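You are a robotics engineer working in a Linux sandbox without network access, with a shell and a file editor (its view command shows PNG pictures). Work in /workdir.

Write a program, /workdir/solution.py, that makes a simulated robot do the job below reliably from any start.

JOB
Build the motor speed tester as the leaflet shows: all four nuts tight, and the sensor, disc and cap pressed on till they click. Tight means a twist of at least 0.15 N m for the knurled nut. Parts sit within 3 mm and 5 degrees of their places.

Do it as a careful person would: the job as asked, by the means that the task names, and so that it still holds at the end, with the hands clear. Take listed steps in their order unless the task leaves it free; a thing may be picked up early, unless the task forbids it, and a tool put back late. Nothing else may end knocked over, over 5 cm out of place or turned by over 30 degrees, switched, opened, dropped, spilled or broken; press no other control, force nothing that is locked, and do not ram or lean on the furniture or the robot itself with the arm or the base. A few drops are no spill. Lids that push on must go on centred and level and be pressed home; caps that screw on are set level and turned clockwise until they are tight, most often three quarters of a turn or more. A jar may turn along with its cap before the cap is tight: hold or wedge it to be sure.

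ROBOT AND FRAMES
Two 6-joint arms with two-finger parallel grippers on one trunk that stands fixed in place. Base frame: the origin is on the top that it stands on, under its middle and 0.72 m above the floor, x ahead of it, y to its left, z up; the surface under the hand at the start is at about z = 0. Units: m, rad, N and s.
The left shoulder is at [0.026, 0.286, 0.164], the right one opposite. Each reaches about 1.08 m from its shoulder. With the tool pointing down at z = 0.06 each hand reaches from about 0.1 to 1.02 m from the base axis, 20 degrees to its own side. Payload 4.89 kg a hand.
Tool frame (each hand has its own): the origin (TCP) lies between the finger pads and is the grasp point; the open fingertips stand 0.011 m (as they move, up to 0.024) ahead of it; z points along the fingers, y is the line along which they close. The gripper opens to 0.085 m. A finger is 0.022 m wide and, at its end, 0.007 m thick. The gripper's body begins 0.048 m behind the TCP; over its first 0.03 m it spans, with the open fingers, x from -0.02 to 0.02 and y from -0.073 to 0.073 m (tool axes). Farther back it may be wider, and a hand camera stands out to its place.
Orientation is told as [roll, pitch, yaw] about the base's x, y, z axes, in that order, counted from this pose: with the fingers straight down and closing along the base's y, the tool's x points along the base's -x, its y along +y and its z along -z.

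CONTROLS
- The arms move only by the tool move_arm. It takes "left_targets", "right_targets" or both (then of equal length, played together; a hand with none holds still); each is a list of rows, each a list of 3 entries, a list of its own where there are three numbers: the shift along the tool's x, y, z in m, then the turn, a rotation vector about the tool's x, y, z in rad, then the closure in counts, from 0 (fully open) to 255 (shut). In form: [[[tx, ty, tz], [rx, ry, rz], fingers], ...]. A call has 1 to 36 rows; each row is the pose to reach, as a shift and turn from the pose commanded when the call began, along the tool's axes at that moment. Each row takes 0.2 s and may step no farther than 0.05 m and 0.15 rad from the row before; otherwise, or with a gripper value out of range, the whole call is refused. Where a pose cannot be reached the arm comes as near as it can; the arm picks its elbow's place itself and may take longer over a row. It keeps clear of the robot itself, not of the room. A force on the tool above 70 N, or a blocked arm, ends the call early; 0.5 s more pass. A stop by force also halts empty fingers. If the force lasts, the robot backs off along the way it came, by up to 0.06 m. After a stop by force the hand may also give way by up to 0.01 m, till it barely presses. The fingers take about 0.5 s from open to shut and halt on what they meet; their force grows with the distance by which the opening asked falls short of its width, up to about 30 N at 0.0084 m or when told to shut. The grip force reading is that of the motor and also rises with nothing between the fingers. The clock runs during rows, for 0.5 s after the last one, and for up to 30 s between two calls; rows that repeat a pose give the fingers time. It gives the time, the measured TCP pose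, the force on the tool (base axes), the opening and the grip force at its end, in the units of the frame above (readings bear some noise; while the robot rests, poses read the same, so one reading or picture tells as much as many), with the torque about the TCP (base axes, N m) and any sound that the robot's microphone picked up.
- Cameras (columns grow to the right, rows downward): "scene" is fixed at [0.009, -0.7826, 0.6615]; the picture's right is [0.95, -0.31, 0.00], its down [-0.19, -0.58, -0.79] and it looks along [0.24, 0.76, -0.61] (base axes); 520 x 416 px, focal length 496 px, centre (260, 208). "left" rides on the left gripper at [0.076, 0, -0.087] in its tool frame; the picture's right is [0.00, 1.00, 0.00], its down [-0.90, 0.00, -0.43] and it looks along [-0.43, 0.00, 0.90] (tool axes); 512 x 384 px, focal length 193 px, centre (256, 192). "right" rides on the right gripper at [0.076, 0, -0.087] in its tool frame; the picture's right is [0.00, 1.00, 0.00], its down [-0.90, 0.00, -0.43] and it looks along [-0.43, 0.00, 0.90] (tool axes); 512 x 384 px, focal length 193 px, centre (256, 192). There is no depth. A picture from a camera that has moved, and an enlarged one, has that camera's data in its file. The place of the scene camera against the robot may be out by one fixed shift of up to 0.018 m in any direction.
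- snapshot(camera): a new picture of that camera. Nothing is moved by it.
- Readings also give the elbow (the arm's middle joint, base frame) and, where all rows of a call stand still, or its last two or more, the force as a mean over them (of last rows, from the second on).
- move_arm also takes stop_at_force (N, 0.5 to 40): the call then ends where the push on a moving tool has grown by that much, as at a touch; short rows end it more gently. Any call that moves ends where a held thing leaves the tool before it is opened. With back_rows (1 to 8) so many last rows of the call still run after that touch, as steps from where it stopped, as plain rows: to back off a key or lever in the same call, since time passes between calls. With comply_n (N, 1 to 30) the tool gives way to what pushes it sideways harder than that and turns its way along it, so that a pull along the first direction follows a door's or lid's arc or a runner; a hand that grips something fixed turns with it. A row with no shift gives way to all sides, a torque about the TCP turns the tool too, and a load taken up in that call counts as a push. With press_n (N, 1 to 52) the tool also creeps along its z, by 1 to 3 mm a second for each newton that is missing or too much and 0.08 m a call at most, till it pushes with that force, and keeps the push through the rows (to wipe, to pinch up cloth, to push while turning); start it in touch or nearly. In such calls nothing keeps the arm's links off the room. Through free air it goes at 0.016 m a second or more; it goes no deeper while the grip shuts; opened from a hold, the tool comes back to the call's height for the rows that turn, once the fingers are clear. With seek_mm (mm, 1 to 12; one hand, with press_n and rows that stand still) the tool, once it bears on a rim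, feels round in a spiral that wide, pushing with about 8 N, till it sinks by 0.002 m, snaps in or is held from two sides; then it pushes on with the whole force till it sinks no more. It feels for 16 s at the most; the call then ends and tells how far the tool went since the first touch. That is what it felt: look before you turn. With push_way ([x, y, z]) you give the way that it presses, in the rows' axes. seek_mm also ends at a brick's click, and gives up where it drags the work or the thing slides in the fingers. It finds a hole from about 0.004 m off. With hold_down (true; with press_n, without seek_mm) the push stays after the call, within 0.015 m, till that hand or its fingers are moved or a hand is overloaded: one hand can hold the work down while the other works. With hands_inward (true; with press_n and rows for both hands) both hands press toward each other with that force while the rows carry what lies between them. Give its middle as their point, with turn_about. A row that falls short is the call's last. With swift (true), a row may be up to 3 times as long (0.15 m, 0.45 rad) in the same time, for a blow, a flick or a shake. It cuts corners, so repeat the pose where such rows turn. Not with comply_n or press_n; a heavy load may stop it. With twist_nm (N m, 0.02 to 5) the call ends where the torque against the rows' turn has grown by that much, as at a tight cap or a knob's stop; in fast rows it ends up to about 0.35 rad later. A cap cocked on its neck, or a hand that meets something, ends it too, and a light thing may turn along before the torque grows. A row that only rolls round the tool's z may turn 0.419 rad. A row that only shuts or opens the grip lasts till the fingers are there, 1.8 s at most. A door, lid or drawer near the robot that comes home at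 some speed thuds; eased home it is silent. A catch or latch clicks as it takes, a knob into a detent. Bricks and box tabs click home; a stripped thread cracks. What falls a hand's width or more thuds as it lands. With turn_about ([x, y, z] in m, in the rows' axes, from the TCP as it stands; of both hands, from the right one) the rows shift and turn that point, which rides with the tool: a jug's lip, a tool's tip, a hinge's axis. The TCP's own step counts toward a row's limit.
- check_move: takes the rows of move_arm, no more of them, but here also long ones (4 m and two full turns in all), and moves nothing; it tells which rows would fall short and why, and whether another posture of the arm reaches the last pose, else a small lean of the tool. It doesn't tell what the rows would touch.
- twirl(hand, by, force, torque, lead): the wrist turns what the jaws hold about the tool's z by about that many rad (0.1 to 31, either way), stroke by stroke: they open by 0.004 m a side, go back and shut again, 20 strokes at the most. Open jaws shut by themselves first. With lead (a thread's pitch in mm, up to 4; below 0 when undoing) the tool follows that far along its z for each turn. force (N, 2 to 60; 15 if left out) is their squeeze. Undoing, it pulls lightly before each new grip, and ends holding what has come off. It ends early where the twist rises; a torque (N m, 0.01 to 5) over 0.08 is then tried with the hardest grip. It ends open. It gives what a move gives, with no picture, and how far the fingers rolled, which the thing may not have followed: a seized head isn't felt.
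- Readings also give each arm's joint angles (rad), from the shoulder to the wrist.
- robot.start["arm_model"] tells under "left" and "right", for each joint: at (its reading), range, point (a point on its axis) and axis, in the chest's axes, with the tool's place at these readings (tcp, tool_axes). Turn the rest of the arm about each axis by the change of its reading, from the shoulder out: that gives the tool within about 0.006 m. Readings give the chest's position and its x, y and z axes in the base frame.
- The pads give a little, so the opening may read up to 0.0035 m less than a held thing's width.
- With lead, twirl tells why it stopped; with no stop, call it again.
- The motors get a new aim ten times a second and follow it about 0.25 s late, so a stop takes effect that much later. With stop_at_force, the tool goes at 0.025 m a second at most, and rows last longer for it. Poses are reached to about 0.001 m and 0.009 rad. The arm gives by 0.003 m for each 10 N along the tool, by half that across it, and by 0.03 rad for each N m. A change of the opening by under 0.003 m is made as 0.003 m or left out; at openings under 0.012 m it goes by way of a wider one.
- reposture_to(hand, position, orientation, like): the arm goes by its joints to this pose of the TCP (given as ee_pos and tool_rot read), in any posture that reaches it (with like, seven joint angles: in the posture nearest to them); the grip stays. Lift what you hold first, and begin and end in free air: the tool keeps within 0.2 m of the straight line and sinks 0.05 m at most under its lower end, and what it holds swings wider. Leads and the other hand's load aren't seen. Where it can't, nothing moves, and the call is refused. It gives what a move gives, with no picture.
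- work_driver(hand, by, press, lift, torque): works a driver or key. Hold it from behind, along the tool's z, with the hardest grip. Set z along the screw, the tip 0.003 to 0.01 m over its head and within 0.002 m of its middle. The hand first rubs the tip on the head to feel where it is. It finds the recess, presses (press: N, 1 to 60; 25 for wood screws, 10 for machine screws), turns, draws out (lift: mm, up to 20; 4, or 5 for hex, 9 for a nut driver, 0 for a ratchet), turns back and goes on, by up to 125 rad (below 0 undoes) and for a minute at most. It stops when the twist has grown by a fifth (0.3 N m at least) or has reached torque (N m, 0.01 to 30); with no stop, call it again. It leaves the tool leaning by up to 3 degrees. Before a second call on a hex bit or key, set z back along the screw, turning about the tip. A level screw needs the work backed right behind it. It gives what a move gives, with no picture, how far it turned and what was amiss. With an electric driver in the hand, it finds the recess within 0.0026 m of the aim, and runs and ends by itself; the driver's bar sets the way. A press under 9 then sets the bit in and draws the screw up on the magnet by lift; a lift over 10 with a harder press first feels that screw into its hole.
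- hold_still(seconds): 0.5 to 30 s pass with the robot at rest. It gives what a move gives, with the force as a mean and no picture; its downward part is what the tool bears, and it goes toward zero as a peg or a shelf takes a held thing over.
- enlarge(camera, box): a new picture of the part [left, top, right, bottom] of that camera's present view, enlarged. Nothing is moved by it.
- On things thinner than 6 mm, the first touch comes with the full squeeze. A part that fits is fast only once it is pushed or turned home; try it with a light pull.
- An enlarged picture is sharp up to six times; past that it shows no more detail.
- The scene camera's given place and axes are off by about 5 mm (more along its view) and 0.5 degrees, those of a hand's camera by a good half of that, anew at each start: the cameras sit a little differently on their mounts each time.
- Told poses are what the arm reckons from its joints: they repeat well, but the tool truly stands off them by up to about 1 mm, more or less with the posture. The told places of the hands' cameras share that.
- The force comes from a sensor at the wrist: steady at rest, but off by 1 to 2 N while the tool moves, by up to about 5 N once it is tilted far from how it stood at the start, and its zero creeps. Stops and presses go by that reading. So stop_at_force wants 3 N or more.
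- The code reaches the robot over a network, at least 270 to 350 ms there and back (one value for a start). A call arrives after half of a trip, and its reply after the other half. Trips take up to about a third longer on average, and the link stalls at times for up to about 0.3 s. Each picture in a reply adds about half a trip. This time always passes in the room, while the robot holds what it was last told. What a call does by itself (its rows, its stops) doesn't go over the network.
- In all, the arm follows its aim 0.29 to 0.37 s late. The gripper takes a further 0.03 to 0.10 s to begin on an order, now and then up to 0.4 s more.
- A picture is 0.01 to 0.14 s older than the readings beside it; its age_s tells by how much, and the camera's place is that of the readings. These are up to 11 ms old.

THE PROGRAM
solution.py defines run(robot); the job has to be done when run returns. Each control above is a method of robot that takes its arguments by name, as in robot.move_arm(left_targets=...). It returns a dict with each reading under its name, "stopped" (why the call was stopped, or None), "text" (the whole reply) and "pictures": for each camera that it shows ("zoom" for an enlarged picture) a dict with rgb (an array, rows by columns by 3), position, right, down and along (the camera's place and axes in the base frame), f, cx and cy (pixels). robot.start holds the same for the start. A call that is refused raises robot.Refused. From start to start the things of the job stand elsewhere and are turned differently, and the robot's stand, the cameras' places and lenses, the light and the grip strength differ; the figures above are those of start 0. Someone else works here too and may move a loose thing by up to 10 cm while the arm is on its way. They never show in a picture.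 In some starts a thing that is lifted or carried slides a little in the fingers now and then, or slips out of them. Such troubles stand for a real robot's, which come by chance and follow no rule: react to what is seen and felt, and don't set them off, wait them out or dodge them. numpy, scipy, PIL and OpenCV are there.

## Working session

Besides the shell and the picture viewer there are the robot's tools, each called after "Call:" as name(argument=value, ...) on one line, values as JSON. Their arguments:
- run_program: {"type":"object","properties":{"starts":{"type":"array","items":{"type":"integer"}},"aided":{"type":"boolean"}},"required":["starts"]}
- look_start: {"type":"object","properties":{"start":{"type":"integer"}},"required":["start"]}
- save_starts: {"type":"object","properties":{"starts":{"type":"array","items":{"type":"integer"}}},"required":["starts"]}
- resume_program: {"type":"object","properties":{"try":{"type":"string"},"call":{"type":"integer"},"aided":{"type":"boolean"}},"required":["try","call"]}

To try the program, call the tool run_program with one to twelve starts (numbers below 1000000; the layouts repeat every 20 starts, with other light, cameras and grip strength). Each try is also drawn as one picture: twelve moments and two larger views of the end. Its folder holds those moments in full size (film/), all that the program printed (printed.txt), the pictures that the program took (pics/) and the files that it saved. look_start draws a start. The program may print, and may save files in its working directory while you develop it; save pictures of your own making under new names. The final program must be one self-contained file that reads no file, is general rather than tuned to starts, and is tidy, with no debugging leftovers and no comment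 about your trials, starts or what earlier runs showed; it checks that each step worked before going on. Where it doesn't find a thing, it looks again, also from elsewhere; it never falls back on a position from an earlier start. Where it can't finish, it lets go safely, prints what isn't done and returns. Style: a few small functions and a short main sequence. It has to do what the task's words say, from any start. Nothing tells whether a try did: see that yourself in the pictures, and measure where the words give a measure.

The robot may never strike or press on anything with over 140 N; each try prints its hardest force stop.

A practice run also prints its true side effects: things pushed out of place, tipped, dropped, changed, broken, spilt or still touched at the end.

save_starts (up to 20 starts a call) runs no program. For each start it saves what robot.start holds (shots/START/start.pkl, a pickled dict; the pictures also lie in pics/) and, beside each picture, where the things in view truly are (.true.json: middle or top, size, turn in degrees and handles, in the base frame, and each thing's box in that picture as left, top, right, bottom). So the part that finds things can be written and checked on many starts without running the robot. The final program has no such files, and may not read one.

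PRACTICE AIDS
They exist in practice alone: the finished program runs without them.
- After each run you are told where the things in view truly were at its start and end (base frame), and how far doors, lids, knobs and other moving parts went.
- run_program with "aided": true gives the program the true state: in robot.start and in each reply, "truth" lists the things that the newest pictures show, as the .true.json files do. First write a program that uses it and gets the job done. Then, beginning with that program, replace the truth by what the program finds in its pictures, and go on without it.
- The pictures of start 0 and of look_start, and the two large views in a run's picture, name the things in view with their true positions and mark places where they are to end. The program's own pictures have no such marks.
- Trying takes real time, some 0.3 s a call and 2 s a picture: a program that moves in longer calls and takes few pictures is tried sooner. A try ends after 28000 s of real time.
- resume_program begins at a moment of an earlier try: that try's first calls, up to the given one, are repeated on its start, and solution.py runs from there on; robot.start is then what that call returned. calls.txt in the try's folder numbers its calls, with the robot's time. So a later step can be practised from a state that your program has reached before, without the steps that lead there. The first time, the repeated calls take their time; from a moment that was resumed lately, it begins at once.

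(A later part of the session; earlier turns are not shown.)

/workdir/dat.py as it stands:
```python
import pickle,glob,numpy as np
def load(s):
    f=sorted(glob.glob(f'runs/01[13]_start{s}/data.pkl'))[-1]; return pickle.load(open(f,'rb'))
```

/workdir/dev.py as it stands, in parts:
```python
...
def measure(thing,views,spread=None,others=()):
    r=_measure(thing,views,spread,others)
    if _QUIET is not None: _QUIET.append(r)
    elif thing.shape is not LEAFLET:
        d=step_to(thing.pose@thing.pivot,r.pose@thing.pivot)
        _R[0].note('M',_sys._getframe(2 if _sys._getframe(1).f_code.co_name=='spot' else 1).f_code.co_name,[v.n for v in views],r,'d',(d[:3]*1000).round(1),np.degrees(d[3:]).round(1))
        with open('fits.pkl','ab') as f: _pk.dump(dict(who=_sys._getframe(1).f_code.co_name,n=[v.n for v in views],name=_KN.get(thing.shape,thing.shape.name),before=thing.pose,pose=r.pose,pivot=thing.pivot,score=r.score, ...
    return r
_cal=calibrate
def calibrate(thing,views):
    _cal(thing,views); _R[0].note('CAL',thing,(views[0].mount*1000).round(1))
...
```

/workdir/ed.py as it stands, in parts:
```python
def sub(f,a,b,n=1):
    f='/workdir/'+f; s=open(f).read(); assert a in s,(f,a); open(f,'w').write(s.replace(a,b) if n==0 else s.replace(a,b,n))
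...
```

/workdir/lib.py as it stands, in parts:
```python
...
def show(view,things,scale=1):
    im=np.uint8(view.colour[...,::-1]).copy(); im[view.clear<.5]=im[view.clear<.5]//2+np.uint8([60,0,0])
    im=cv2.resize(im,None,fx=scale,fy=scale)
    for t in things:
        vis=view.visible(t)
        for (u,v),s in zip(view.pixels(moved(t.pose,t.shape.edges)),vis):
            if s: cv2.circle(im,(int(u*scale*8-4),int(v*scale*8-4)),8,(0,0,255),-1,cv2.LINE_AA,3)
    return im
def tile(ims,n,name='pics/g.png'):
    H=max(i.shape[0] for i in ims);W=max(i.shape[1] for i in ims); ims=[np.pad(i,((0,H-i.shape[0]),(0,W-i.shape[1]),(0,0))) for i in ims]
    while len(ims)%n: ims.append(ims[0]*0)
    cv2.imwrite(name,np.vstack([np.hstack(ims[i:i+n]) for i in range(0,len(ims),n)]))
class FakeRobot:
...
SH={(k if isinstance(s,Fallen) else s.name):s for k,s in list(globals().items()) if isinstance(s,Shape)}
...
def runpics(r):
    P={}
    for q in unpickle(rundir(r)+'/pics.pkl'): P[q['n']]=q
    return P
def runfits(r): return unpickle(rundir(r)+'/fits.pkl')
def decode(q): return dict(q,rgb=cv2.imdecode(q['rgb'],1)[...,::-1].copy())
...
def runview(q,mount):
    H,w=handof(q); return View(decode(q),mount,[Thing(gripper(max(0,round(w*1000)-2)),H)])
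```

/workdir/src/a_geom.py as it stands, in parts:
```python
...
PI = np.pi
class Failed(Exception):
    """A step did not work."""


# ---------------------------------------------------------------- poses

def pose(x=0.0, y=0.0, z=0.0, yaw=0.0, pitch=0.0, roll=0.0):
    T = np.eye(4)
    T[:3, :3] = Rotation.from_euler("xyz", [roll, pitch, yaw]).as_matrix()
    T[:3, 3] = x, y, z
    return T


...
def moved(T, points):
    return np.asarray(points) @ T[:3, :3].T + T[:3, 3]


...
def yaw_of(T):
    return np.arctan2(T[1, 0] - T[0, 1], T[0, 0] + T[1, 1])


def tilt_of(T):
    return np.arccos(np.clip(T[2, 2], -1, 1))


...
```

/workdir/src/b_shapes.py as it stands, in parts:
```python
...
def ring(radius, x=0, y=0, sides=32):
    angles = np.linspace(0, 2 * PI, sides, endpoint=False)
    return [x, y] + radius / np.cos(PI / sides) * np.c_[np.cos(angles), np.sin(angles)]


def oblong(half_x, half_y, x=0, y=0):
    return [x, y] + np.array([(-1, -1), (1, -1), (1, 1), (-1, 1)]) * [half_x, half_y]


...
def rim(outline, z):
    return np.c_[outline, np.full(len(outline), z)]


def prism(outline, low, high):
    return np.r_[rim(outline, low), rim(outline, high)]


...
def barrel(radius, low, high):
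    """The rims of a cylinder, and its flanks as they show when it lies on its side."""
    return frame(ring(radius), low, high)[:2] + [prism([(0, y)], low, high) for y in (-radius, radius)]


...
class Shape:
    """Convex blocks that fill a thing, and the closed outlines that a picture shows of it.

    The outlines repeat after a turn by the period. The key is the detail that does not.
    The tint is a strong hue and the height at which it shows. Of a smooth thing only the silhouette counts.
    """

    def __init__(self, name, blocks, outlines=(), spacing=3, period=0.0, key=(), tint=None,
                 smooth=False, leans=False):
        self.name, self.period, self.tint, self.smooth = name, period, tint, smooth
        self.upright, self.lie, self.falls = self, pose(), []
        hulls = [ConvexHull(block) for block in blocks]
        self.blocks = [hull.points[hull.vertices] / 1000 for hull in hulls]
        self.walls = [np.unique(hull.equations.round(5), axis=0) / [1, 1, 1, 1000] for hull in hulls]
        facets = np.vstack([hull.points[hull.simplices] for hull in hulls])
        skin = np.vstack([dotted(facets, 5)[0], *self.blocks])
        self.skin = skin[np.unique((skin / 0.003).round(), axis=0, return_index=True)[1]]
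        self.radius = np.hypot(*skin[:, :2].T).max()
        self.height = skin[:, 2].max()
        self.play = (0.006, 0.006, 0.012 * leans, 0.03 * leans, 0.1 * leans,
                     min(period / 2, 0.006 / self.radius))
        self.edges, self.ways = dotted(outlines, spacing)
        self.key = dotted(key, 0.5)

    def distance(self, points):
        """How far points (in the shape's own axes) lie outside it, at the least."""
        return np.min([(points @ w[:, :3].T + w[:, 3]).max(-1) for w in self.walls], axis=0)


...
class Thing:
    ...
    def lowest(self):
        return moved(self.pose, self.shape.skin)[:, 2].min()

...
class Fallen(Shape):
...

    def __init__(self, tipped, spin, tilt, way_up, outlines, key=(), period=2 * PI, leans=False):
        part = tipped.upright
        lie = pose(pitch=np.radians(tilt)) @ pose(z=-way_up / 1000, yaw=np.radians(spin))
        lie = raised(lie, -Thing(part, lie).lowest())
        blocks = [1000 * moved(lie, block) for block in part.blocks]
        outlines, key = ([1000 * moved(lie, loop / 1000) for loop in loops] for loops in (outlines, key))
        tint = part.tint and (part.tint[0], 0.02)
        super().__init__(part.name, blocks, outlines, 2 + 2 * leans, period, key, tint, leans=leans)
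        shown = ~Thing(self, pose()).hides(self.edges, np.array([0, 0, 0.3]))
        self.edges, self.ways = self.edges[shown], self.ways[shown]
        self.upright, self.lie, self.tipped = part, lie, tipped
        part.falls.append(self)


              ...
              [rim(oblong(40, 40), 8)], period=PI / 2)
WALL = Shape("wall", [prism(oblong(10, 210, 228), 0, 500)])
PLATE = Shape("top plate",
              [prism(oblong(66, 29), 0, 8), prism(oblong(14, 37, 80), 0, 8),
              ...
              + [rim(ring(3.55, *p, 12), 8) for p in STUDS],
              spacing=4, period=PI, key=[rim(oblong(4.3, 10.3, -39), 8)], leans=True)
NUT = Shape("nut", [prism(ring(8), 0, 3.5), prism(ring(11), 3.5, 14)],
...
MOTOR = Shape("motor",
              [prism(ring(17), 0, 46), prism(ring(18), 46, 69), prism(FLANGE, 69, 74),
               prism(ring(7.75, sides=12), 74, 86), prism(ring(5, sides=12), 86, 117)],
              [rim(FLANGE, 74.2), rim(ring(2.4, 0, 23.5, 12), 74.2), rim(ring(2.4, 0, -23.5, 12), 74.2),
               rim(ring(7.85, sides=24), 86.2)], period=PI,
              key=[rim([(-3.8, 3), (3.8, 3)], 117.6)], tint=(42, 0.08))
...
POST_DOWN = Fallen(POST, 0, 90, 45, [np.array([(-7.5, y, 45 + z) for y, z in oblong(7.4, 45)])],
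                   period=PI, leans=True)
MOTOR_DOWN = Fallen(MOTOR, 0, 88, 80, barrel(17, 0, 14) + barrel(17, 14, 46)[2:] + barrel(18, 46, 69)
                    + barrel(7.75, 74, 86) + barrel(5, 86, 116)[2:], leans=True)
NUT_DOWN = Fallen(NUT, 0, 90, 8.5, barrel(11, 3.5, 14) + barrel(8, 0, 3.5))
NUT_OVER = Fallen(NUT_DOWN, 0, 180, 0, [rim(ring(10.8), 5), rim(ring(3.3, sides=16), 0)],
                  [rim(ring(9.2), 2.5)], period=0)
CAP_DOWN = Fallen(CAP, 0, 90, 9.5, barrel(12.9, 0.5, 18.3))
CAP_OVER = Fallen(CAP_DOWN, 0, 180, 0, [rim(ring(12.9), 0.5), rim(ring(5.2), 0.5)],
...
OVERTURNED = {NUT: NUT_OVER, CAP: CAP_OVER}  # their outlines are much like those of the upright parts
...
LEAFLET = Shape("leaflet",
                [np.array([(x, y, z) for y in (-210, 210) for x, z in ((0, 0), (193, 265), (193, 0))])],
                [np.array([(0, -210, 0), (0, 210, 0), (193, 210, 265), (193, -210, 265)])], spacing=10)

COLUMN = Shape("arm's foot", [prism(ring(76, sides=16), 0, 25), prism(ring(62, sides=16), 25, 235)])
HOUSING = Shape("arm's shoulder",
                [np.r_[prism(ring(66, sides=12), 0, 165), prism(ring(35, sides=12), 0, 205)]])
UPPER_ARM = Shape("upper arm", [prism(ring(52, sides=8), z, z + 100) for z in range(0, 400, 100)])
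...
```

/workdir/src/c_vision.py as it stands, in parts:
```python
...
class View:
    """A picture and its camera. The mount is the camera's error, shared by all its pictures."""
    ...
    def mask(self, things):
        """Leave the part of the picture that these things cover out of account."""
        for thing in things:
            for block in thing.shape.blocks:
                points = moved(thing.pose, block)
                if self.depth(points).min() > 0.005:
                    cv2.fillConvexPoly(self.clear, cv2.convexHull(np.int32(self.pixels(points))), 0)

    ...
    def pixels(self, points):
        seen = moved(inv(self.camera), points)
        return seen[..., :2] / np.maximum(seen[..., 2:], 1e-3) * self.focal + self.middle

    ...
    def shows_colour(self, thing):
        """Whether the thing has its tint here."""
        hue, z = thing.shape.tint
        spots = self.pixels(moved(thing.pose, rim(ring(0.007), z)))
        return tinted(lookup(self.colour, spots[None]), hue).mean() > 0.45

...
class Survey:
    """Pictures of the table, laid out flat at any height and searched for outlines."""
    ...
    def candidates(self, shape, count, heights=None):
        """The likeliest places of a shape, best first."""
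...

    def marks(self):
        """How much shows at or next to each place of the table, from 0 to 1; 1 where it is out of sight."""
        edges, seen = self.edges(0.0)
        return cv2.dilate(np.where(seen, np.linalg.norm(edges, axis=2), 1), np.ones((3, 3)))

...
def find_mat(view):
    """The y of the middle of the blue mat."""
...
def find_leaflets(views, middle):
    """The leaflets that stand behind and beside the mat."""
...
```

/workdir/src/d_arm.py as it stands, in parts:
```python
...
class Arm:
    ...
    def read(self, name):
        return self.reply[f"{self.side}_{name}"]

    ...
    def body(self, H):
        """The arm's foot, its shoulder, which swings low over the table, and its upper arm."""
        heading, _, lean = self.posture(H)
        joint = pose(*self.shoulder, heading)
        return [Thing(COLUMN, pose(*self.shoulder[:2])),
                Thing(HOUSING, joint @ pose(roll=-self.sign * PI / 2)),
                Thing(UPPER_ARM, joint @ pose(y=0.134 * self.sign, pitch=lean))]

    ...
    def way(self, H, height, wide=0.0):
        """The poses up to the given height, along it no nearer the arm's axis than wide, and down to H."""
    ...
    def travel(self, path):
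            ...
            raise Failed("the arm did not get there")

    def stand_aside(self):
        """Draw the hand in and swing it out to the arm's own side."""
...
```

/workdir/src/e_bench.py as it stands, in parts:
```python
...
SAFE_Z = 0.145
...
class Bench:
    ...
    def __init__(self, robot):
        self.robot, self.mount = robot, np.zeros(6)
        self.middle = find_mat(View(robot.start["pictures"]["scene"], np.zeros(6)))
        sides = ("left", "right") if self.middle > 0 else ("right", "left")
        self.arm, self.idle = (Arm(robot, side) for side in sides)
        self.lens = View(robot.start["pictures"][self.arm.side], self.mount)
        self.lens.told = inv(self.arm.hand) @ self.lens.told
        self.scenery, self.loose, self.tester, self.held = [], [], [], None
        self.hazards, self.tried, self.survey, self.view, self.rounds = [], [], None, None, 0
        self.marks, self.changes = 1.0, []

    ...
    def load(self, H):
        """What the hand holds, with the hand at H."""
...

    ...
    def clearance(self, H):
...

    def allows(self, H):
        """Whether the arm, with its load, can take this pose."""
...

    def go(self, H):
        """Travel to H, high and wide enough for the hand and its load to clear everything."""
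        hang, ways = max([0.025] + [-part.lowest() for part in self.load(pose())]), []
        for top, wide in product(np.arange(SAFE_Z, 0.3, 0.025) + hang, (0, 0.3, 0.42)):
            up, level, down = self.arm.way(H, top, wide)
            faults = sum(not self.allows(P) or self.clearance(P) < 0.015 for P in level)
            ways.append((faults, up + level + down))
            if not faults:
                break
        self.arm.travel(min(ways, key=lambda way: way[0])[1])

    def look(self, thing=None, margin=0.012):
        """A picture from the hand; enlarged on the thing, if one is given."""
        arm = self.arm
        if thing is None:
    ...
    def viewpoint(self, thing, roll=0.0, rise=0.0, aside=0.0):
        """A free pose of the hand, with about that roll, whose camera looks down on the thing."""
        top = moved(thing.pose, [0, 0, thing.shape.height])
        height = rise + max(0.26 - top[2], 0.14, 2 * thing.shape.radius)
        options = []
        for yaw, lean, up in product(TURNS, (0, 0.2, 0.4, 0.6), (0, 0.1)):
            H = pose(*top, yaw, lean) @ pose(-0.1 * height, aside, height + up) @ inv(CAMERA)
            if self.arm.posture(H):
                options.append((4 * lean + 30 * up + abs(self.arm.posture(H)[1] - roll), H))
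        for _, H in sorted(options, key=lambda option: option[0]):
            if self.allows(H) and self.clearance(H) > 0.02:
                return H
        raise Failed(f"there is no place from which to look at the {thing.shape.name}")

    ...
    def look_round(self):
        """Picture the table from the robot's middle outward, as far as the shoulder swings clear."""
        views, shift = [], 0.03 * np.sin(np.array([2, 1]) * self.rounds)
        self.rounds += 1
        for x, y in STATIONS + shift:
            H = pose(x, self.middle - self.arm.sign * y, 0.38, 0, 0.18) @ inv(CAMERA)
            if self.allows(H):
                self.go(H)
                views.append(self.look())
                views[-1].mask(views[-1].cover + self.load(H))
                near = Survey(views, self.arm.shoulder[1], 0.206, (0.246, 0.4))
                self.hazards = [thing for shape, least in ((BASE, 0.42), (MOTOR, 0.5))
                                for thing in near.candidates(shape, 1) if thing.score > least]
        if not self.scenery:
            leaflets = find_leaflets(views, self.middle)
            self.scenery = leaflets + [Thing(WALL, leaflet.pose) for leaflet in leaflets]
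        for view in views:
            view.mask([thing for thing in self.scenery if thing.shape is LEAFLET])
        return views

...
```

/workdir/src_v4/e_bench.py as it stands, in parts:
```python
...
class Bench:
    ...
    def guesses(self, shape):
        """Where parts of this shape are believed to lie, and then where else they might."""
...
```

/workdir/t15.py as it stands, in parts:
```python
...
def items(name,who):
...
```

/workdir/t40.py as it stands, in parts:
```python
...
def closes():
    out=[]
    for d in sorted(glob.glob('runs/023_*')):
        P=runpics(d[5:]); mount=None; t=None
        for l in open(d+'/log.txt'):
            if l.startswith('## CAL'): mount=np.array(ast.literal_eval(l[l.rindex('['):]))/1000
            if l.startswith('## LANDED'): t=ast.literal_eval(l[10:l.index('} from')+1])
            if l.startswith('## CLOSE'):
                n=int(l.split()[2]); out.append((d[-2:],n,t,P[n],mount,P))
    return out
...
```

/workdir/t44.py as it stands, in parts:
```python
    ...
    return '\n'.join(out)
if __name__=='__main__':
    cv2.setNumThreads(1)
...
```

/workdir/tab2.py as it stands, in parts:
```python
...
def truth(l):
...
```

```bash
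cd /workdir && cp -r src src_v5 && cat ed.py && cat > e1.py <<'E'
from ed import *
A,B,C,D,E,F,G=[f'src/{n}.py' for n in 'a_geom b_shapes c_vision d_arm e_bench f_hold g_build'.split()]
sub(A,'''    """A step did not work."""
''','''    """A step did not work."""


class OutOfReach(Failed):
    """A move was not begun, because there is no clear way for it."""
''')
sub(B,'''WALL = Shape("wall", [prism(oblong(10, 210, 228), 0, 500)])
''','')
sub(B,'''

COLUMN = Shape(''','''WALL = Shape("wall", [prism(oblong(100, 1000, 300), 0, 700)])  # seen from a leaflet's foot
TRUNK = Shape("trunk", [prism(oblong(80, 300, -60), 0, 600)])
COLUMN = Shape(''')
sub(E,'''        """Travel to H, high and wide enough for the hand and its load to clear everything."""
        hang, ways = max([0.025] + [-part.lowest() for part in self.load(pose())]), []
        for top, wide in product(np.arange(SAFE_Z, 0.3, 0.025) + hang, (0, 0.3, 0.42)):
            up, level, down = self.arm.way(H, top, wide)
            faults = sum(not self.allows(P) or self.clearance(P) < 0.015 for P in level)
            ways.append((faults, up + level + down))
            if not faults:
                break
        self.arm.travel(min(ways, key=lambda way: way[0])[1])
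''','''        """Travel to H, high and wide enough for the hand and its load to clear everything."""
        hang, ways = max([0.025] + [-part.lowest() for part in self.load(pose())]), []
        for top, wide in product(np.arange(SAFE_Z, 0.3, 0.025) + hang, (0, 0.3, 0.42)):
            up, level, down = self.arm.way(H, top, wide)
            room = np.array([self.clearance(P) for P in level])
            if np.all(room > 0):
                ways.append((sum(room < 0.015) + sum(not self.allows(P) for P in level), up + level + down))
                if not ways[-1][0]:
                    break
        if not ways:
            raise OutOfReach("there is no clear way for the hand")
        self.arm.travel(min(ways, key=lambda way: way[0])[1])
''')
sub(E,'raise Failed(f"there is no place from which','raise OutOfReach(f"there is no place from which')
sub(E,'''        self.scenery, self.loose, self.tester, self.held = [], [], [], None
''','''        self.idle.stand_aside()
        self.scenery = [Thing(TRUNK, pose())] + self.idle.body(self.idle.hand)
        self.loose, self.tester, self.held = [], [], None
''')
sub(E,'''        if not self.scenery:
            leaflets = find_leaflets(views, self.middle)
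            self.scenery = leaflets + [Thing(WALL, leaflet.pose) for leaflet in leaflets]
        for view in views:
            view.mask([thing for thing in self.scenery if thing.shape is LEAFLET])
''','''        if self.scenery[-1].shape is not WALL:
            leaflets = find_leaflets(views, self.middle)
            self.scenery += leaflets + [Thing(WALL, pose(leaflet.pose[0, 3])) for leaflet in leaflets[:1]]
        for view in views:
            view.mask([thing for thing in self.scenery if thing.shape not in (WALL, TRUNK)])
''')
E
cat > t50.py <<'E'
# leaflet fits on the saved surveys vs truth
from lib import *
import re
for d in sorted(glob.glob('runs/02[24]_start*')):
    r=d[5:]; L=open(d+'/log.txt').read(); ns=[int(m) for m in re.findall(r'\[(\d+)\] snapshot.*look_round',L)][:6]
    ns=[n for n in ns if n<=ns[0]+11]; P=runpics(r); l=int(r.split('start')[1])%20
    from tab2 import truth
    T=[(t['centre'][0]-.0965,t['centre'][1]) for t in truth(l) if 'leaflet' in t['name']]
    mid=find_mat(View(FakeRobot(l).start['pictures']['scene'],np.zeros(6)))
    vs=[runview(P[n],np.zeros(6)) for n in ns]
    for v in vs: v.mask(v.cover)
    f=find_leaflets(vs,mid)
    print(r,round(mid,2),[((x.pose[:2,3]*1000).round().tolist(),round(x.score,2)) for x in f],np.round(np.array(T)*1000).tolist())
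E
python3 t50.py
```

```text
def sub(f,a,b,n=1):
    f='/workdir/'+f; s=open(f).read(); assert a in s,(f,a); open(f,'w').write(s.replace(a,b) if n==0 else s.replace(a,b,n))
def between(f,a,b,new):
    f='/workdir/'+f; s=open(f).read(); i=s.index(a); j=s.index(b,i+1) if b else len(s); open(f,'w').write(s[:i]+new+s[j:])
022_start60 -0.09 [([528.0, -100.0], np.float64(0.74)), ([528.0, -700.0], np.float64(0.69)), ([528.0, 622.0], np.float64(0.81))] [[530.0, -100.0]]
022_start65 0.51 [([532.0, 501.0], np.float64(0.66)), ([534.0, -92.0], np.float64(0.78)), ([532.0, 1227.0], np.float64(0.55))] []
022_start66 0.54 [([474.0, 579.0], np.float64(0.45)), ([485.0, -46.0], np.float64(0.4)), ([480.0, 1280.0], np.float64(0.41))] [[479.0, -40.0]]
022_start69 -0.09 [([535.0, -112.0], np.float64(0.45)), ([534.0, -704.0], np.float64(0.66)), ([536.0, 624.0], np.float64(0.67))] [[530.0, -690.0]]
022_start70 0.51 [([532.0, -94.0], np.float64(0.64)), ([534.0, 544.0], np.float64(0.71)), ([589.0, 1024.0], np.float64(0.29))] [[530.0, -90.0]]
022_start74 0.51 [([522.0, 492.0], np.float64(0.79)), ([524.0, -89.0], np.float64(0.79)), ([526.0, 1225.0], np.float64(0.85))] []
022_start77 -0.1 [([524.0, -136.0], np.float64(0.53)), ([528.0, -695.0], np.float64(0.54)), ([530.0, 628.0], np.float64(0.64))] []
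022_start79 0.59 [([541.0, 630.0], np.float64(0.39)), ([527.0, 8.0], np.float64(0.6)), ([571.0, 1086.0], np.float64(0.29))] [[540.0, 624.0], [530.0, 10.0]]
022_start81 0.5 [([546.0, 563.0], np.float64(0.65)), ([530.0, -101.0], np.float64(0.7)), ([534.0, 1223.0], np.float64(0.67))] [[530.0, -90.0]]
022_start92 0.49 [([531.0, 501.0], np.float64(0.57)), ([524.0, -99.0], np.float64(0.54)), ([516.0, 1227.0], np.float64(0.24))] [[536.0, 493.0]]
024_start100 -0.09 [([534.0, -92.0], np.float64(0.54)), ([535.0, -696.0], np.float64(0.56)), ([533.0, 634.0], np.float64(0.57))] [[530.0, -100.0]]
024_start102 -0.1 [([532.0, -75.0], np.float64(0.53)), ([526.0, -701.0], np.float64(0.6)), ([527.0, 633.0], np.float64(0.58))] [[530.0, -690.0], [536.0, -86.0]]
024_start103 -0.2 [([537.0, -234.0], np.float64(0.61)), ([531.0, -801.0], np.float64(0.6)), ([530.0, 525.0], np.float64(0.56))] []
024_start104 -0.09 [([490.0, -104.0], np.float64(0.33)), ([478.0, -690.0], np.float64(0.6)), ([482.0, 627.0], np.float64(0.6))] [[489.0, -112.0], [479.0, -690.0]]
024_start107 -0.08 [([526.0, -93.0], np.float64(0.58)), ([533.0, -698.0], np.float64(0.62)), ([535.0, 634.0], np.float64(0.56))] [[522.0, -96.0], [530.0, -690.0]]
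024_start108 -0.08 [([528.0, -89.0], np.float64(0.46)), ([531.0, -691.0], np.float64(0.59)), ([527.0, 618.0], np.float64(0.71))] [[530.0, -86.0], [530.0, -690.0]]
024_start111 -0.09 [([535.0, -92.0], np.float64(0.7)), ([529.0, 624.0], np.float64(0.73)), ([527.0, -701.0], np.float64(0.77))] [[536.0, -85.0]]
024_start113 -0.08 [([531.0, -99.0], np.float64(0.73)), ([532.0, -690.0], np.float64(0.73)), ([531.0, 621.0], np.float64(0.87))] [[530.0, -100.0], [530.0, -690.0]]
024_start114 0.51 [([527.0, 498.0], np.float64(0.54)), ([530.0, -90.0], np.float64(0.52)), ([531.0, 1232.0], np.float64(0.49))] []
024_start118 -0.07 [([528.0, -80.0], np.float64(0.75)), ([529.0, -693.0], np.float64(0.85)), ([530.0, 622.0], np.float64(0.66))] [[528.0, -78.0]]
```

```bash
cd /workdir && python3 - <<'E'
s=open('e1.py').read()
s=s[:s.index("sub(E,'''        self.scenery, self.loose")]
exec(s)
sub(E,'''            self.scenery = leaflets + [Thing(WALL, leaflet.pose) for leaflet in leaflets]
        for view in views:
            view.mask([thing for thing in self.scenery if thing.shape is LEAFLET])
''','''            wall = Thing(WALL, pose(np.median([leaflet.pose[0, 3] for leaflet in leaflets] or [0.45])))
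            self.scenery = [wall, Thing(TRUNK, pose())] + self.idle.body(self.idle.hand) + leaflets
        for view in views:
            view.mask(self.scenery[2:])
''')
E
cat > t51.py <<'E'
# offline: hypotheses on the patch views of run 024 in which the dropped part is in sight
from lib import *
import re,ast
def cases(run='024'):
    for d in sorted(glob.glob(f'runs/{run}_start*')):
        r=d[5:]; tr=None; seen=set()
        for l in open(d+'/log.txt'):
            if l.startswith('## LANDED'): tr=ast.literal_eval(l[l.index('['):l.index(' changes')])
            if l.startswith('## PUT') or l.startswith('## DROPPED'): tr=None
            if l.startswith('## RECOG') and tr:
                _,_,n,name=l.split()[:4]; xy=np.array(ast.literal_eval(l[l.index('['):l.index(']')+1]))/1000
                for c,t in tr:
                    if np.hypot(*(xy-c[:2]))<.05 and (t or name not in('post','nut')) and (r,name,tuple(c)) not in seen:
                        seen.add((r,name,tuple(c))); yield r,int(n),name,xy,c,t
KN={v:k for k,v in SH.items()}
if __name__=='__main__':
  C={}; ims=[]
  for r,n,name,xy,c,t in cases():
    if name not in sys.argv[1:]: continue
    if r not in C: C={r:(runpics(r),runfits(r)[-1]['mount'])}
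    v=runview(C[r][0][n],C[r][1]); shape=SH[name]; t0=time.time()
    near=Survey([v],xy[1],xy[0],(.07,.07))
    fits=likeliest(near.guesses(shape,[0,.012]),[v],[])
    print(r[-3:],n,name,c,t,[(KN[f.shape],round(float(f.score),2),round(np.degrees(yaw_of(f.pose))),round(f.pose[2,3]*1000),round(np.degrees(tilt_of(f.pose)))) for f in fits[:3]],round(time.time()-t0,1))
    if fits:
        u,w=v.pixels(moved(fits[0].pose,fits[0].shape.edges)).mean(0).astype(int); h=100 if name in('post','motor') else 50
        im=np.pad(show(v,fits[:1],2),((200,200),(200,200),(0,0)))[2*w+200-2*h:2*w+200+2*h,2*u+200-2*h:2*u+200+2*h]; ims.append(cv2.resize(im,(250,250)))
  tile(ims,6)
E
python3 - <<'E'
from ed import *
A,B,C,D,E,F,G=[f'src/{n}.py' for n in 'a_geom b_shapes c_vision d_arm e_bench f_hold g_build'.split()]
sub(C,'''    def marks(self):''','''    def guesses(self, shape, heights):
        """The likeliest poses of a part that may stand or lie in any way, end for end too."""
        kinds = [kind for kind in [shape] + shape.falls if kind not in OVERTURNED.values()]
        return [replace(guess, pose=guess.pose @ pose(yaw=turn))
                for kind in kinds for guess in self.candidates(kind, 2, heights) if guess.score > 0.25
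                for turn in ((0, PI) if kind.period > PI and not kind.leans else (0,))]

    def marks(self):''')
sub(C,'''def calibrate(thing''','''def likeliest(guesses, views, others):
    """Those guesses that the pictures bear out, at whatever height, the best first."""
    fits = []
    for guess in guesses:
        rise = 0.006 * (len(views) > 1 or guess.pose[2, 3] > 0)
        fit = measure(guess, views, np.maximum(guess.shape.play, [0, 0, rise, 0, 0, 0]), others)
        if fit.score > 0.5 and (not fit.shape.tint or any(view.shows_colour(fit) for view in views)):
            fits.append(fit)
    return sorted(fits, key=lambda fit: -fit.score)


def calibrate(thing''')
sub(C,'rim(ring(0.007), z)','rim(ring(0.0085), z)')
sub(B,"0.03 * leans, 0.1 * leans,","0.03 * leans, 0.15 * leans,")
E
python3 t51.py nut cap
```

```text
Traceback (most recent call last):
  File "/workdir/t51.py", line 23, in <module>
    fits=likeliest(near.guesses(shape,[0,.012]),[v],[])
                   ~~~~~~~~~~~~^^^^^^^^^^^^^^^^
  File "/workdir/src/c_vision.py", line 172, in guesses
    for turn in ((0, PI) if kind.period > PI and not kind.leans else (0,))]
                                                     ^^^^^^^^^^
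AttributeError: 'Fallen' object has no attribute 'leans'
```

View /workdir/pics/g.png

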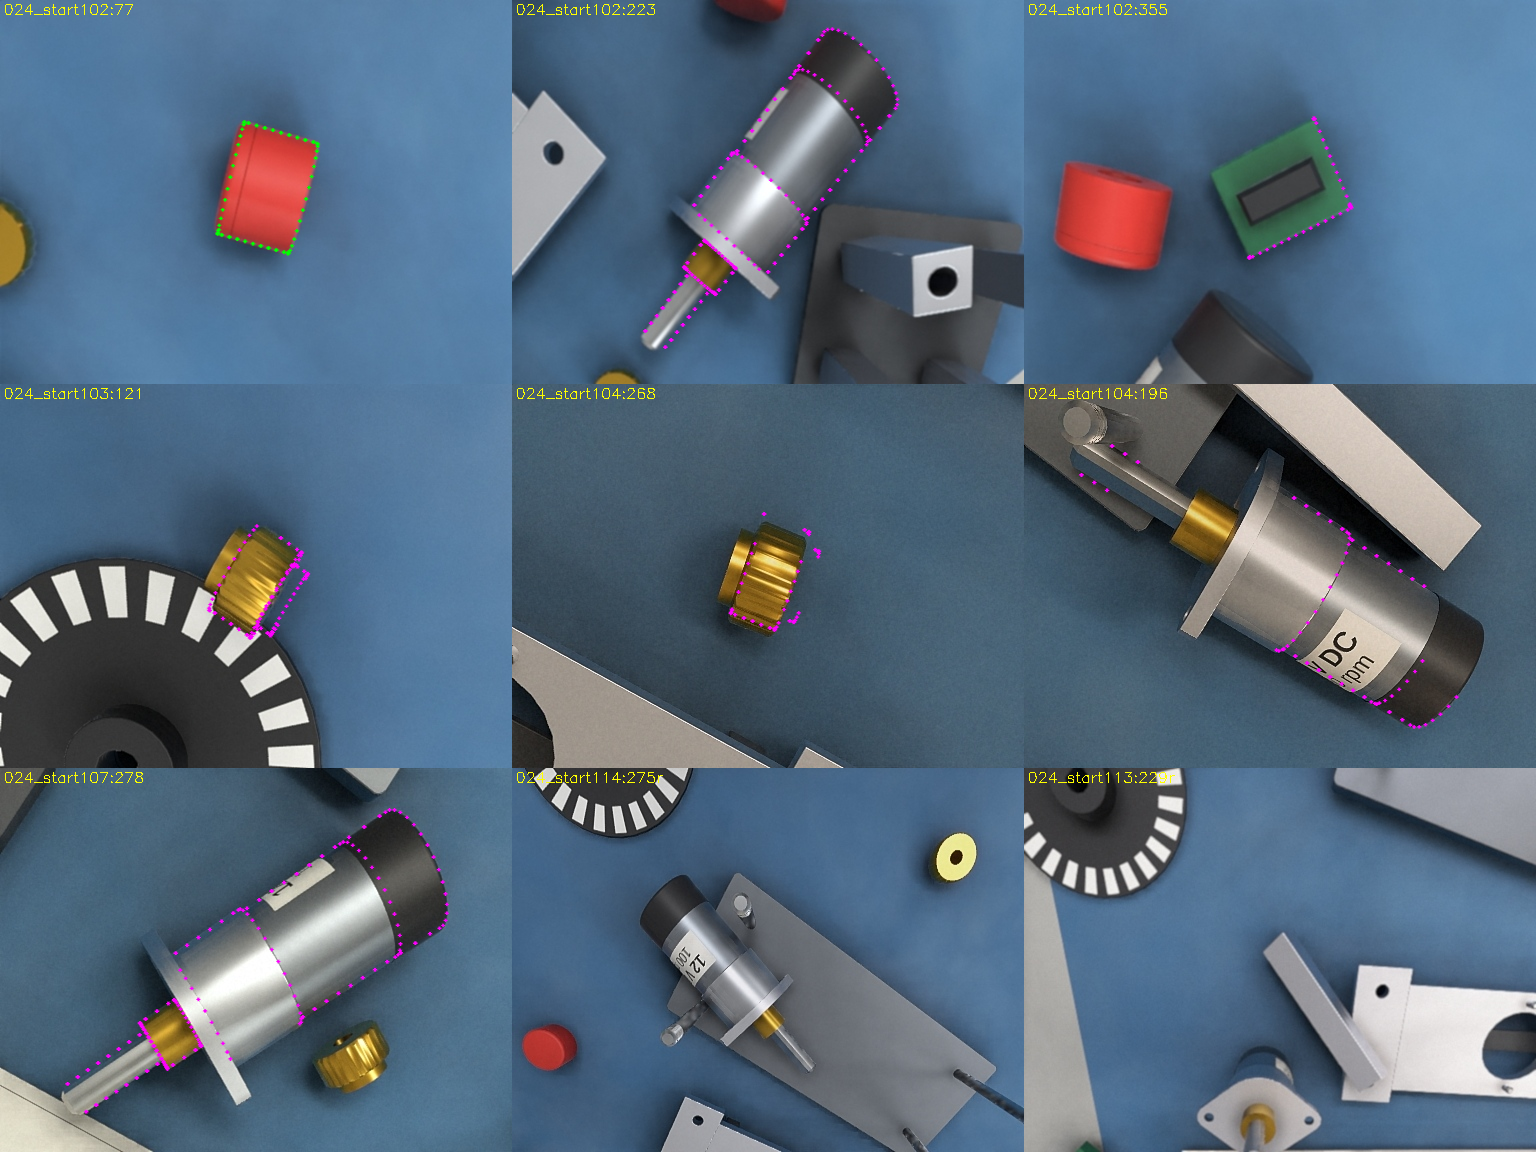

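```bash
cd /workdir && python3 - <<'E'
from ed import *
A,B,C,D,E,F,G=[f'src/{n}.py' for n in 'a_geom b_shapes c_vision d_arm e_bench f_hold g_build'.split()]
sub(B,"smooth=False, leans=False):","smooth=False, leans=0.0):")
sub(B,"(0.006, 0.006, 0.012 * leans, 0.03 * leans, 0.15 * leans,\n                     min(period / 2, 0.006 / self.radius))","(0.006, 0.006, 0.012 * (leans > 0), 0.3 * leans, leans, min(period / 2, 0.006 / self.radius))")
sub(B,"period=2 * PI, leans=False):","period=2 * PI, leans=0.0):")
sub(B,"2 + 2 * leans, period","3 if leans else 1.5, period")
sub(B,"-39), 8)], leans=True)","-39), 8)], leans=0.1)")
sub(B,"period=PI, leans=True)","period=PI, leans=0.2)")
sub(B,"[2:], leans=True)","[2:], leans=0.15)")
sub(B,"Of a smooth thing only the silhouette counts.\n","Of a smooth thing only the silhouette counts.\n    A long thing may rest on something with one end, and then leans by up to the angle given.\n")
sub(C,"kind.period > PI and not kind.leans","kind.period > PI and shape is not MOTOR")
E
cat > t52.py <<'E'
from lib import *
ims=[]
for r,n,k,flip in ('024_start104',268,'NUT_DOWN',1),('024_start103',121,'NUT_DOWN',1),('024_start102',77,'CAP_DOWN',0),('024_start113',130,'CAP_DOWN',0),('024_start107',376,'CAP_DOWN',0),('024_start111',331,'CAP_DOWN',0):
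    P=runpics(r); f=[f for f in runfits(r) if n in f['n']][0]; v=runview(P[n],f['mount'])
    fs=[measure(Thing(SH[k],pose(*f['pose'][:2,3],0,yaw_of(f['pose'])+t)),[v]) for t in (0,PI)]
    print(r,n,[round(x.score,2) for x in fs]); t=max(fs,key=lambda x:x.score)
    u,w=v.pixels(moved(t.pose,t.shape.edges)).mean(0).astype(int); h=80
    v.colour=np.float32(decode(P[n])['rgb']); im=np.pad(show(v,[t],3),((300,300),(300,300),(0,0)))[3*w+300-3*h:3*w+300+3*h,3*u+300-3*h:3*u+300+3*h]; ims.append(im)
tile(ims,3)
E
python3 t52.py
```

```text
024_start104 268 [np.float64(0.62), np.float64(0.74)]
024_start103 121 [np.float64(0.59), np.float64(0.74)]
024_start102 77 [np.float64(0.73), np.float64(0.73)]
024_start113 130 [np.float64(0.93), np.float64(0.92)]
024_start107 376 [np.float64(0.68), np.float64(0.66)]
024_start111 331 [np.float64(0.74), np.float64(0.73)]
```

View /workdir/pics/g.png

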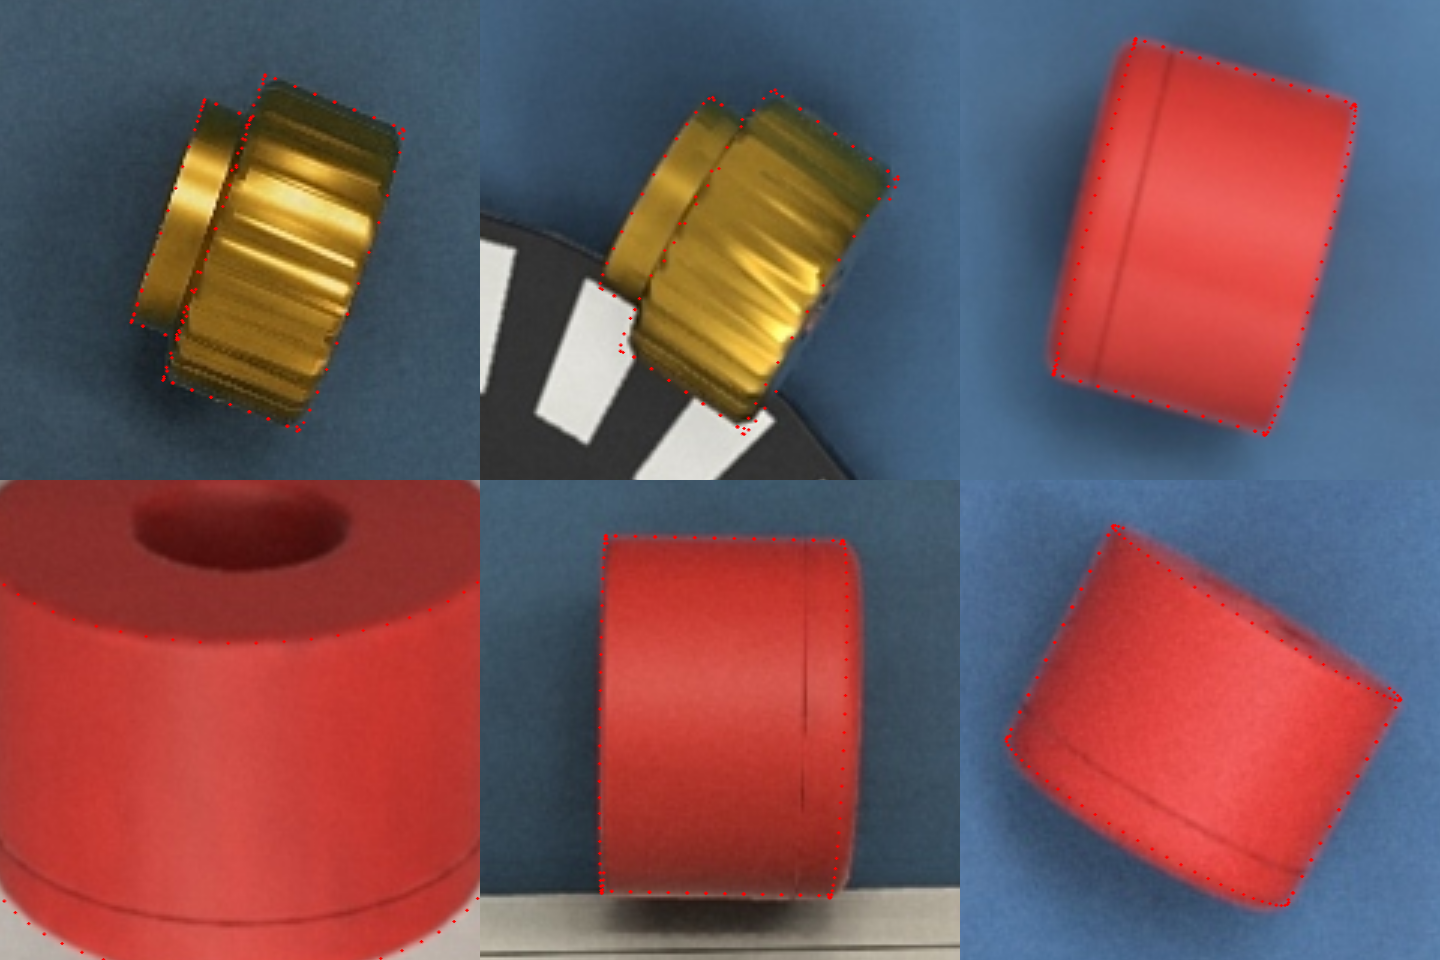

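```bash
cd /workdir && python3 - <<'E'
from ed import *
A,B,C,D,E,F,G=[f'src/{n}.py' for n in 'a_geom b_shapes c_vision d_arm e_bench f_hold g_build'.split()]
sub(B,"barrel(11, 3.5, 14) + barrel(8, 0, 3.5))","barrel(10.6, 3.7, 14) + barrel(7.9, 0, 3.2))")
sub(B,"barrel(12.9, 0.5, 18.3))","barrel(12.9, 0.1, 18.9) + [rim(ring(13), 15.5)])")
sub(B,"barrel(7.75, 74, 86) + barrel(5, 86, 116)[2:]","barrel(20, 69, 74)[:2] + barrel(7.75, 74, 86) + barrel(4.7, 86, 116)[2:]")
E
python3 t52.py; python3 t51.py nut cap sensor motor post
```

```text
024_start104 268 [np.float64(0.6), np.float64(0.9)]
024_start103 121 [np.float64(0.48), np.float64(0.79)]
024_start102 77 [np.float64(0.79), np.float64(0.67)]
024_start113 130 [np.float64(0.66), np.float64(0.69)]
024_start107 376 [np.float64(0.66), np.float64(0.56)]
024_start111 331 [np.float64(0.76), np.float64(0.83)]
100 73 motor [0.259, -0.015, 0.027] 80 [] 0.9
100 177 post [0.371, -0.229, 0.008] 90 [('POST_DOWN', 1.0, 153, 1, 1), ('POST_DOWN', 0.66, 153, 1, 1), ('post', 0.55, 69, 0, 0)] 0.2
102 57 cap [0.352, -0.213, 0.01] 180 [('cap', 1.0, 0, 4, 0)] 0.4
102 221 motor [0.412, 0.043, 0.02] 88 [] 0.9
102 293 post [0.415, -0.272, 0.008] 90 [('POST_DOWN', 0.99, 145, 7, 12), ('POST_DOWN', 0.69, 145, 10, 2)] 0.2
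102 353 sensor [0.326, 0.017, 0.01] 180 [('SENSOR_OVER', 0.91, 70, 0, 0), ('SENSOR_ON_END', 0.64, 160, 0, 0), ('SENSOR_STEEP', 0.61, 71, 13, 0)] 2.6
103 57 post [0.347, -0.256, 0.008] 90 [('POST_DOWN', 1.0, 49, 0, 1), ('POST_DOWN', 0.69, 49, 2, 5)] 0.2
103 117 nut [0.317, -0.384, 0.011] 90 [('NUT_DOWN', 0.79, 130, 0, 0), ('nut', 0.52, 0, 0, 0)] 0.4
103 198 cap [0.185, -0.236, 0.01] 0 [('cap', 1.0, 0, 0, 0), ('CAP_DOWN', 0.57, 0, 2, 0), ('CAP_DOWN', 0.55, 180, 0, 0)] 0.4
103 264 motor [0.192, -0.39, 0.02] 88 [] 0.7
104 72 post [0.309, -0.088, 0.008] 90 [('POST_DOWN', 1.0, 78, 0, 4), ('POST_DOWN', 0.76, 78, 1, 2), ('post', 0.55, 39, 0, 0)] 0.2
104 157 motor [0.268, -0.089, 0.02] 88 [('MOTOR_DOWN', 0.7, -90, 1, 4)] 0.9
104 262 nut [0.352, -0.079, 0.011] 90 [] 0.1
104 330 sensor [0.343, -0.172, 0.009] 40 [('SENSOR_LEANING', 0.82, -86, 0, 0), ('SENSOR_LEANING', 0.63, 92, 0, 0), ('sensor', 0.61, 93, -4, 0)] 2.0
107 57 sensor [0.297, -0.246, 0.01] 180 [('SENSOR_OVER', 0.95, 110, 0, 0), ('sensor', 0.74, 110, 0, 0), ('SENSOR_DOWN', 0.69, 110, 21, 0)] 2.4
107 136 nut [0.27, 0.133, 0.01] 48 [('nut', 0.94, 0, 2, 0), ('nut', 0.67, 0, 16, 0)] 0.1
107 182 post [0.287, 0.053, 0.008] 90 [('POST_DOWN', 1.0, 138, 2, 5), ('post', 0.71, 49, 0, 0), ('POST_DOWN', 0.54, 142, 22, 17)] 0.2
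107 272 motor [0.469, -0.033, 0.02] 88 [] 0.8
107 374 cap [0.515, -0.278, 0.013] 90 [('CAP_DOWN', 0.76, 89, 4, 0), ('CAP_DOWN', 0.7, -91, 4, 0)] 0.6
108 57 sensor [0.248, -0.126, 0.009] 40 [('SENSOR_LEANING', 0.88, 119, 0, 0), ('SENSOR_ON_END', 0.62, -151, 0, 0), ('SENSOR_ON_END', 0.59, 29, 0, 0)] 2.2
108 228 post [0.23, -0.187, 0.008] 90 [('POST_DOWN', 1.0, 119, 1, 6), ('POST_DOWN', 0.7, 119, 4, 3)] 0.2
111 57 post [0.373, -0.264, 0.008] 90 [('POST_DOWN', 1.0, 150, 4, 4), ('post', 0.71, 16, 20, 0), ('POST_DOWN', 0.69, 150, 6, 4)] 0.2
111 108 sensor [0.373, -0.264, 0.008] 90 [('SENSOR_LEANING', 0.92, -163, 0, 0), ('sensor', 0.68, 17, 0, 0), ('SENSOR_ON_END', 0.64, 108, 12, 0)] 2.0
111 187 sensor [0.262, 0.091, 0.009] 40 [('SENSOR_LEANING', 0.91, -113, 0, 0), ('sensor', 0.8, 67, -4, 0), ('SENSOR_DOWN', 0.69, 68, 0, 0)] 1.9
111 286 cap [0.315, 0.084, 0.01] 180 [('cap', 1.0, 0, 4, 0)] 0.3
111 367 motor [0.31, -0.156, 0.02] 88 [] 0.7
113 57 cap [0.179, 0.065, 0.01] 180 [('cap', 0.92, 0, -2, 0), ('CAP_DOWN', 0.52, 15, 0, 0)] 0.4
113 229 post [0.439, -0.22, 0.022] 74 [('POST_DOWN', 0.76, 36, -1, 3), ('POST_DOWN', 0.7, 36, 2, 3)] 0.2
113 309 motor [0.178, -0.306, 0.027] 80 [] 0.6
113 389 sensor [0.222, 0.222, 0.01] 180 [('SENSOR_OVER', 0.8, 41, 0, 0), ('sensor', 0.78, 40, -4, 0), ('SENSOR_LEANING', 0.7, 41, -10, 0)] 2.4
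114 73 cap [0.495, 0.391, 0.01] 0 [('cap', 0.95, 0, 0, 0)] 0.4
114 275 motor [0.356, 0.421, 0.033] 86 [] 0.7
114 404 post [0.233, 0.617, 0.008] 90 [('POST_DOWN', 1.0, 125, 0, 3), ('POST_DOWN', 0.67, 125, 2, 2)] 0.2
114 435 post [0.301, 0.576, 0.008] 90 [('POST_DOWN', 1.0, 88, 0, 4), ('POST_DOWN', 0.71, 88, 4, 2)] 0.2
118 57 motor [0.25, -0.254, 0.059] 0 [] 0.8
118 103 post [0.421, -0.244, 0.008] 90 [('POST_DOWN', 1.0, 159, 2, 3), ('POST_DOWN', 0.69, 158, 3, 3)] 0.2
118 159 sensor [0.259, -0.058, 0.009] 40 [('SENSOR_LEANING', 0.9, 109, 0, 0), ('SENSOR_ON_END', 0.74, 18, 0, 0), ('SENSOR_ON_END', 0.66, -162, 0, 0)] 2.4
```

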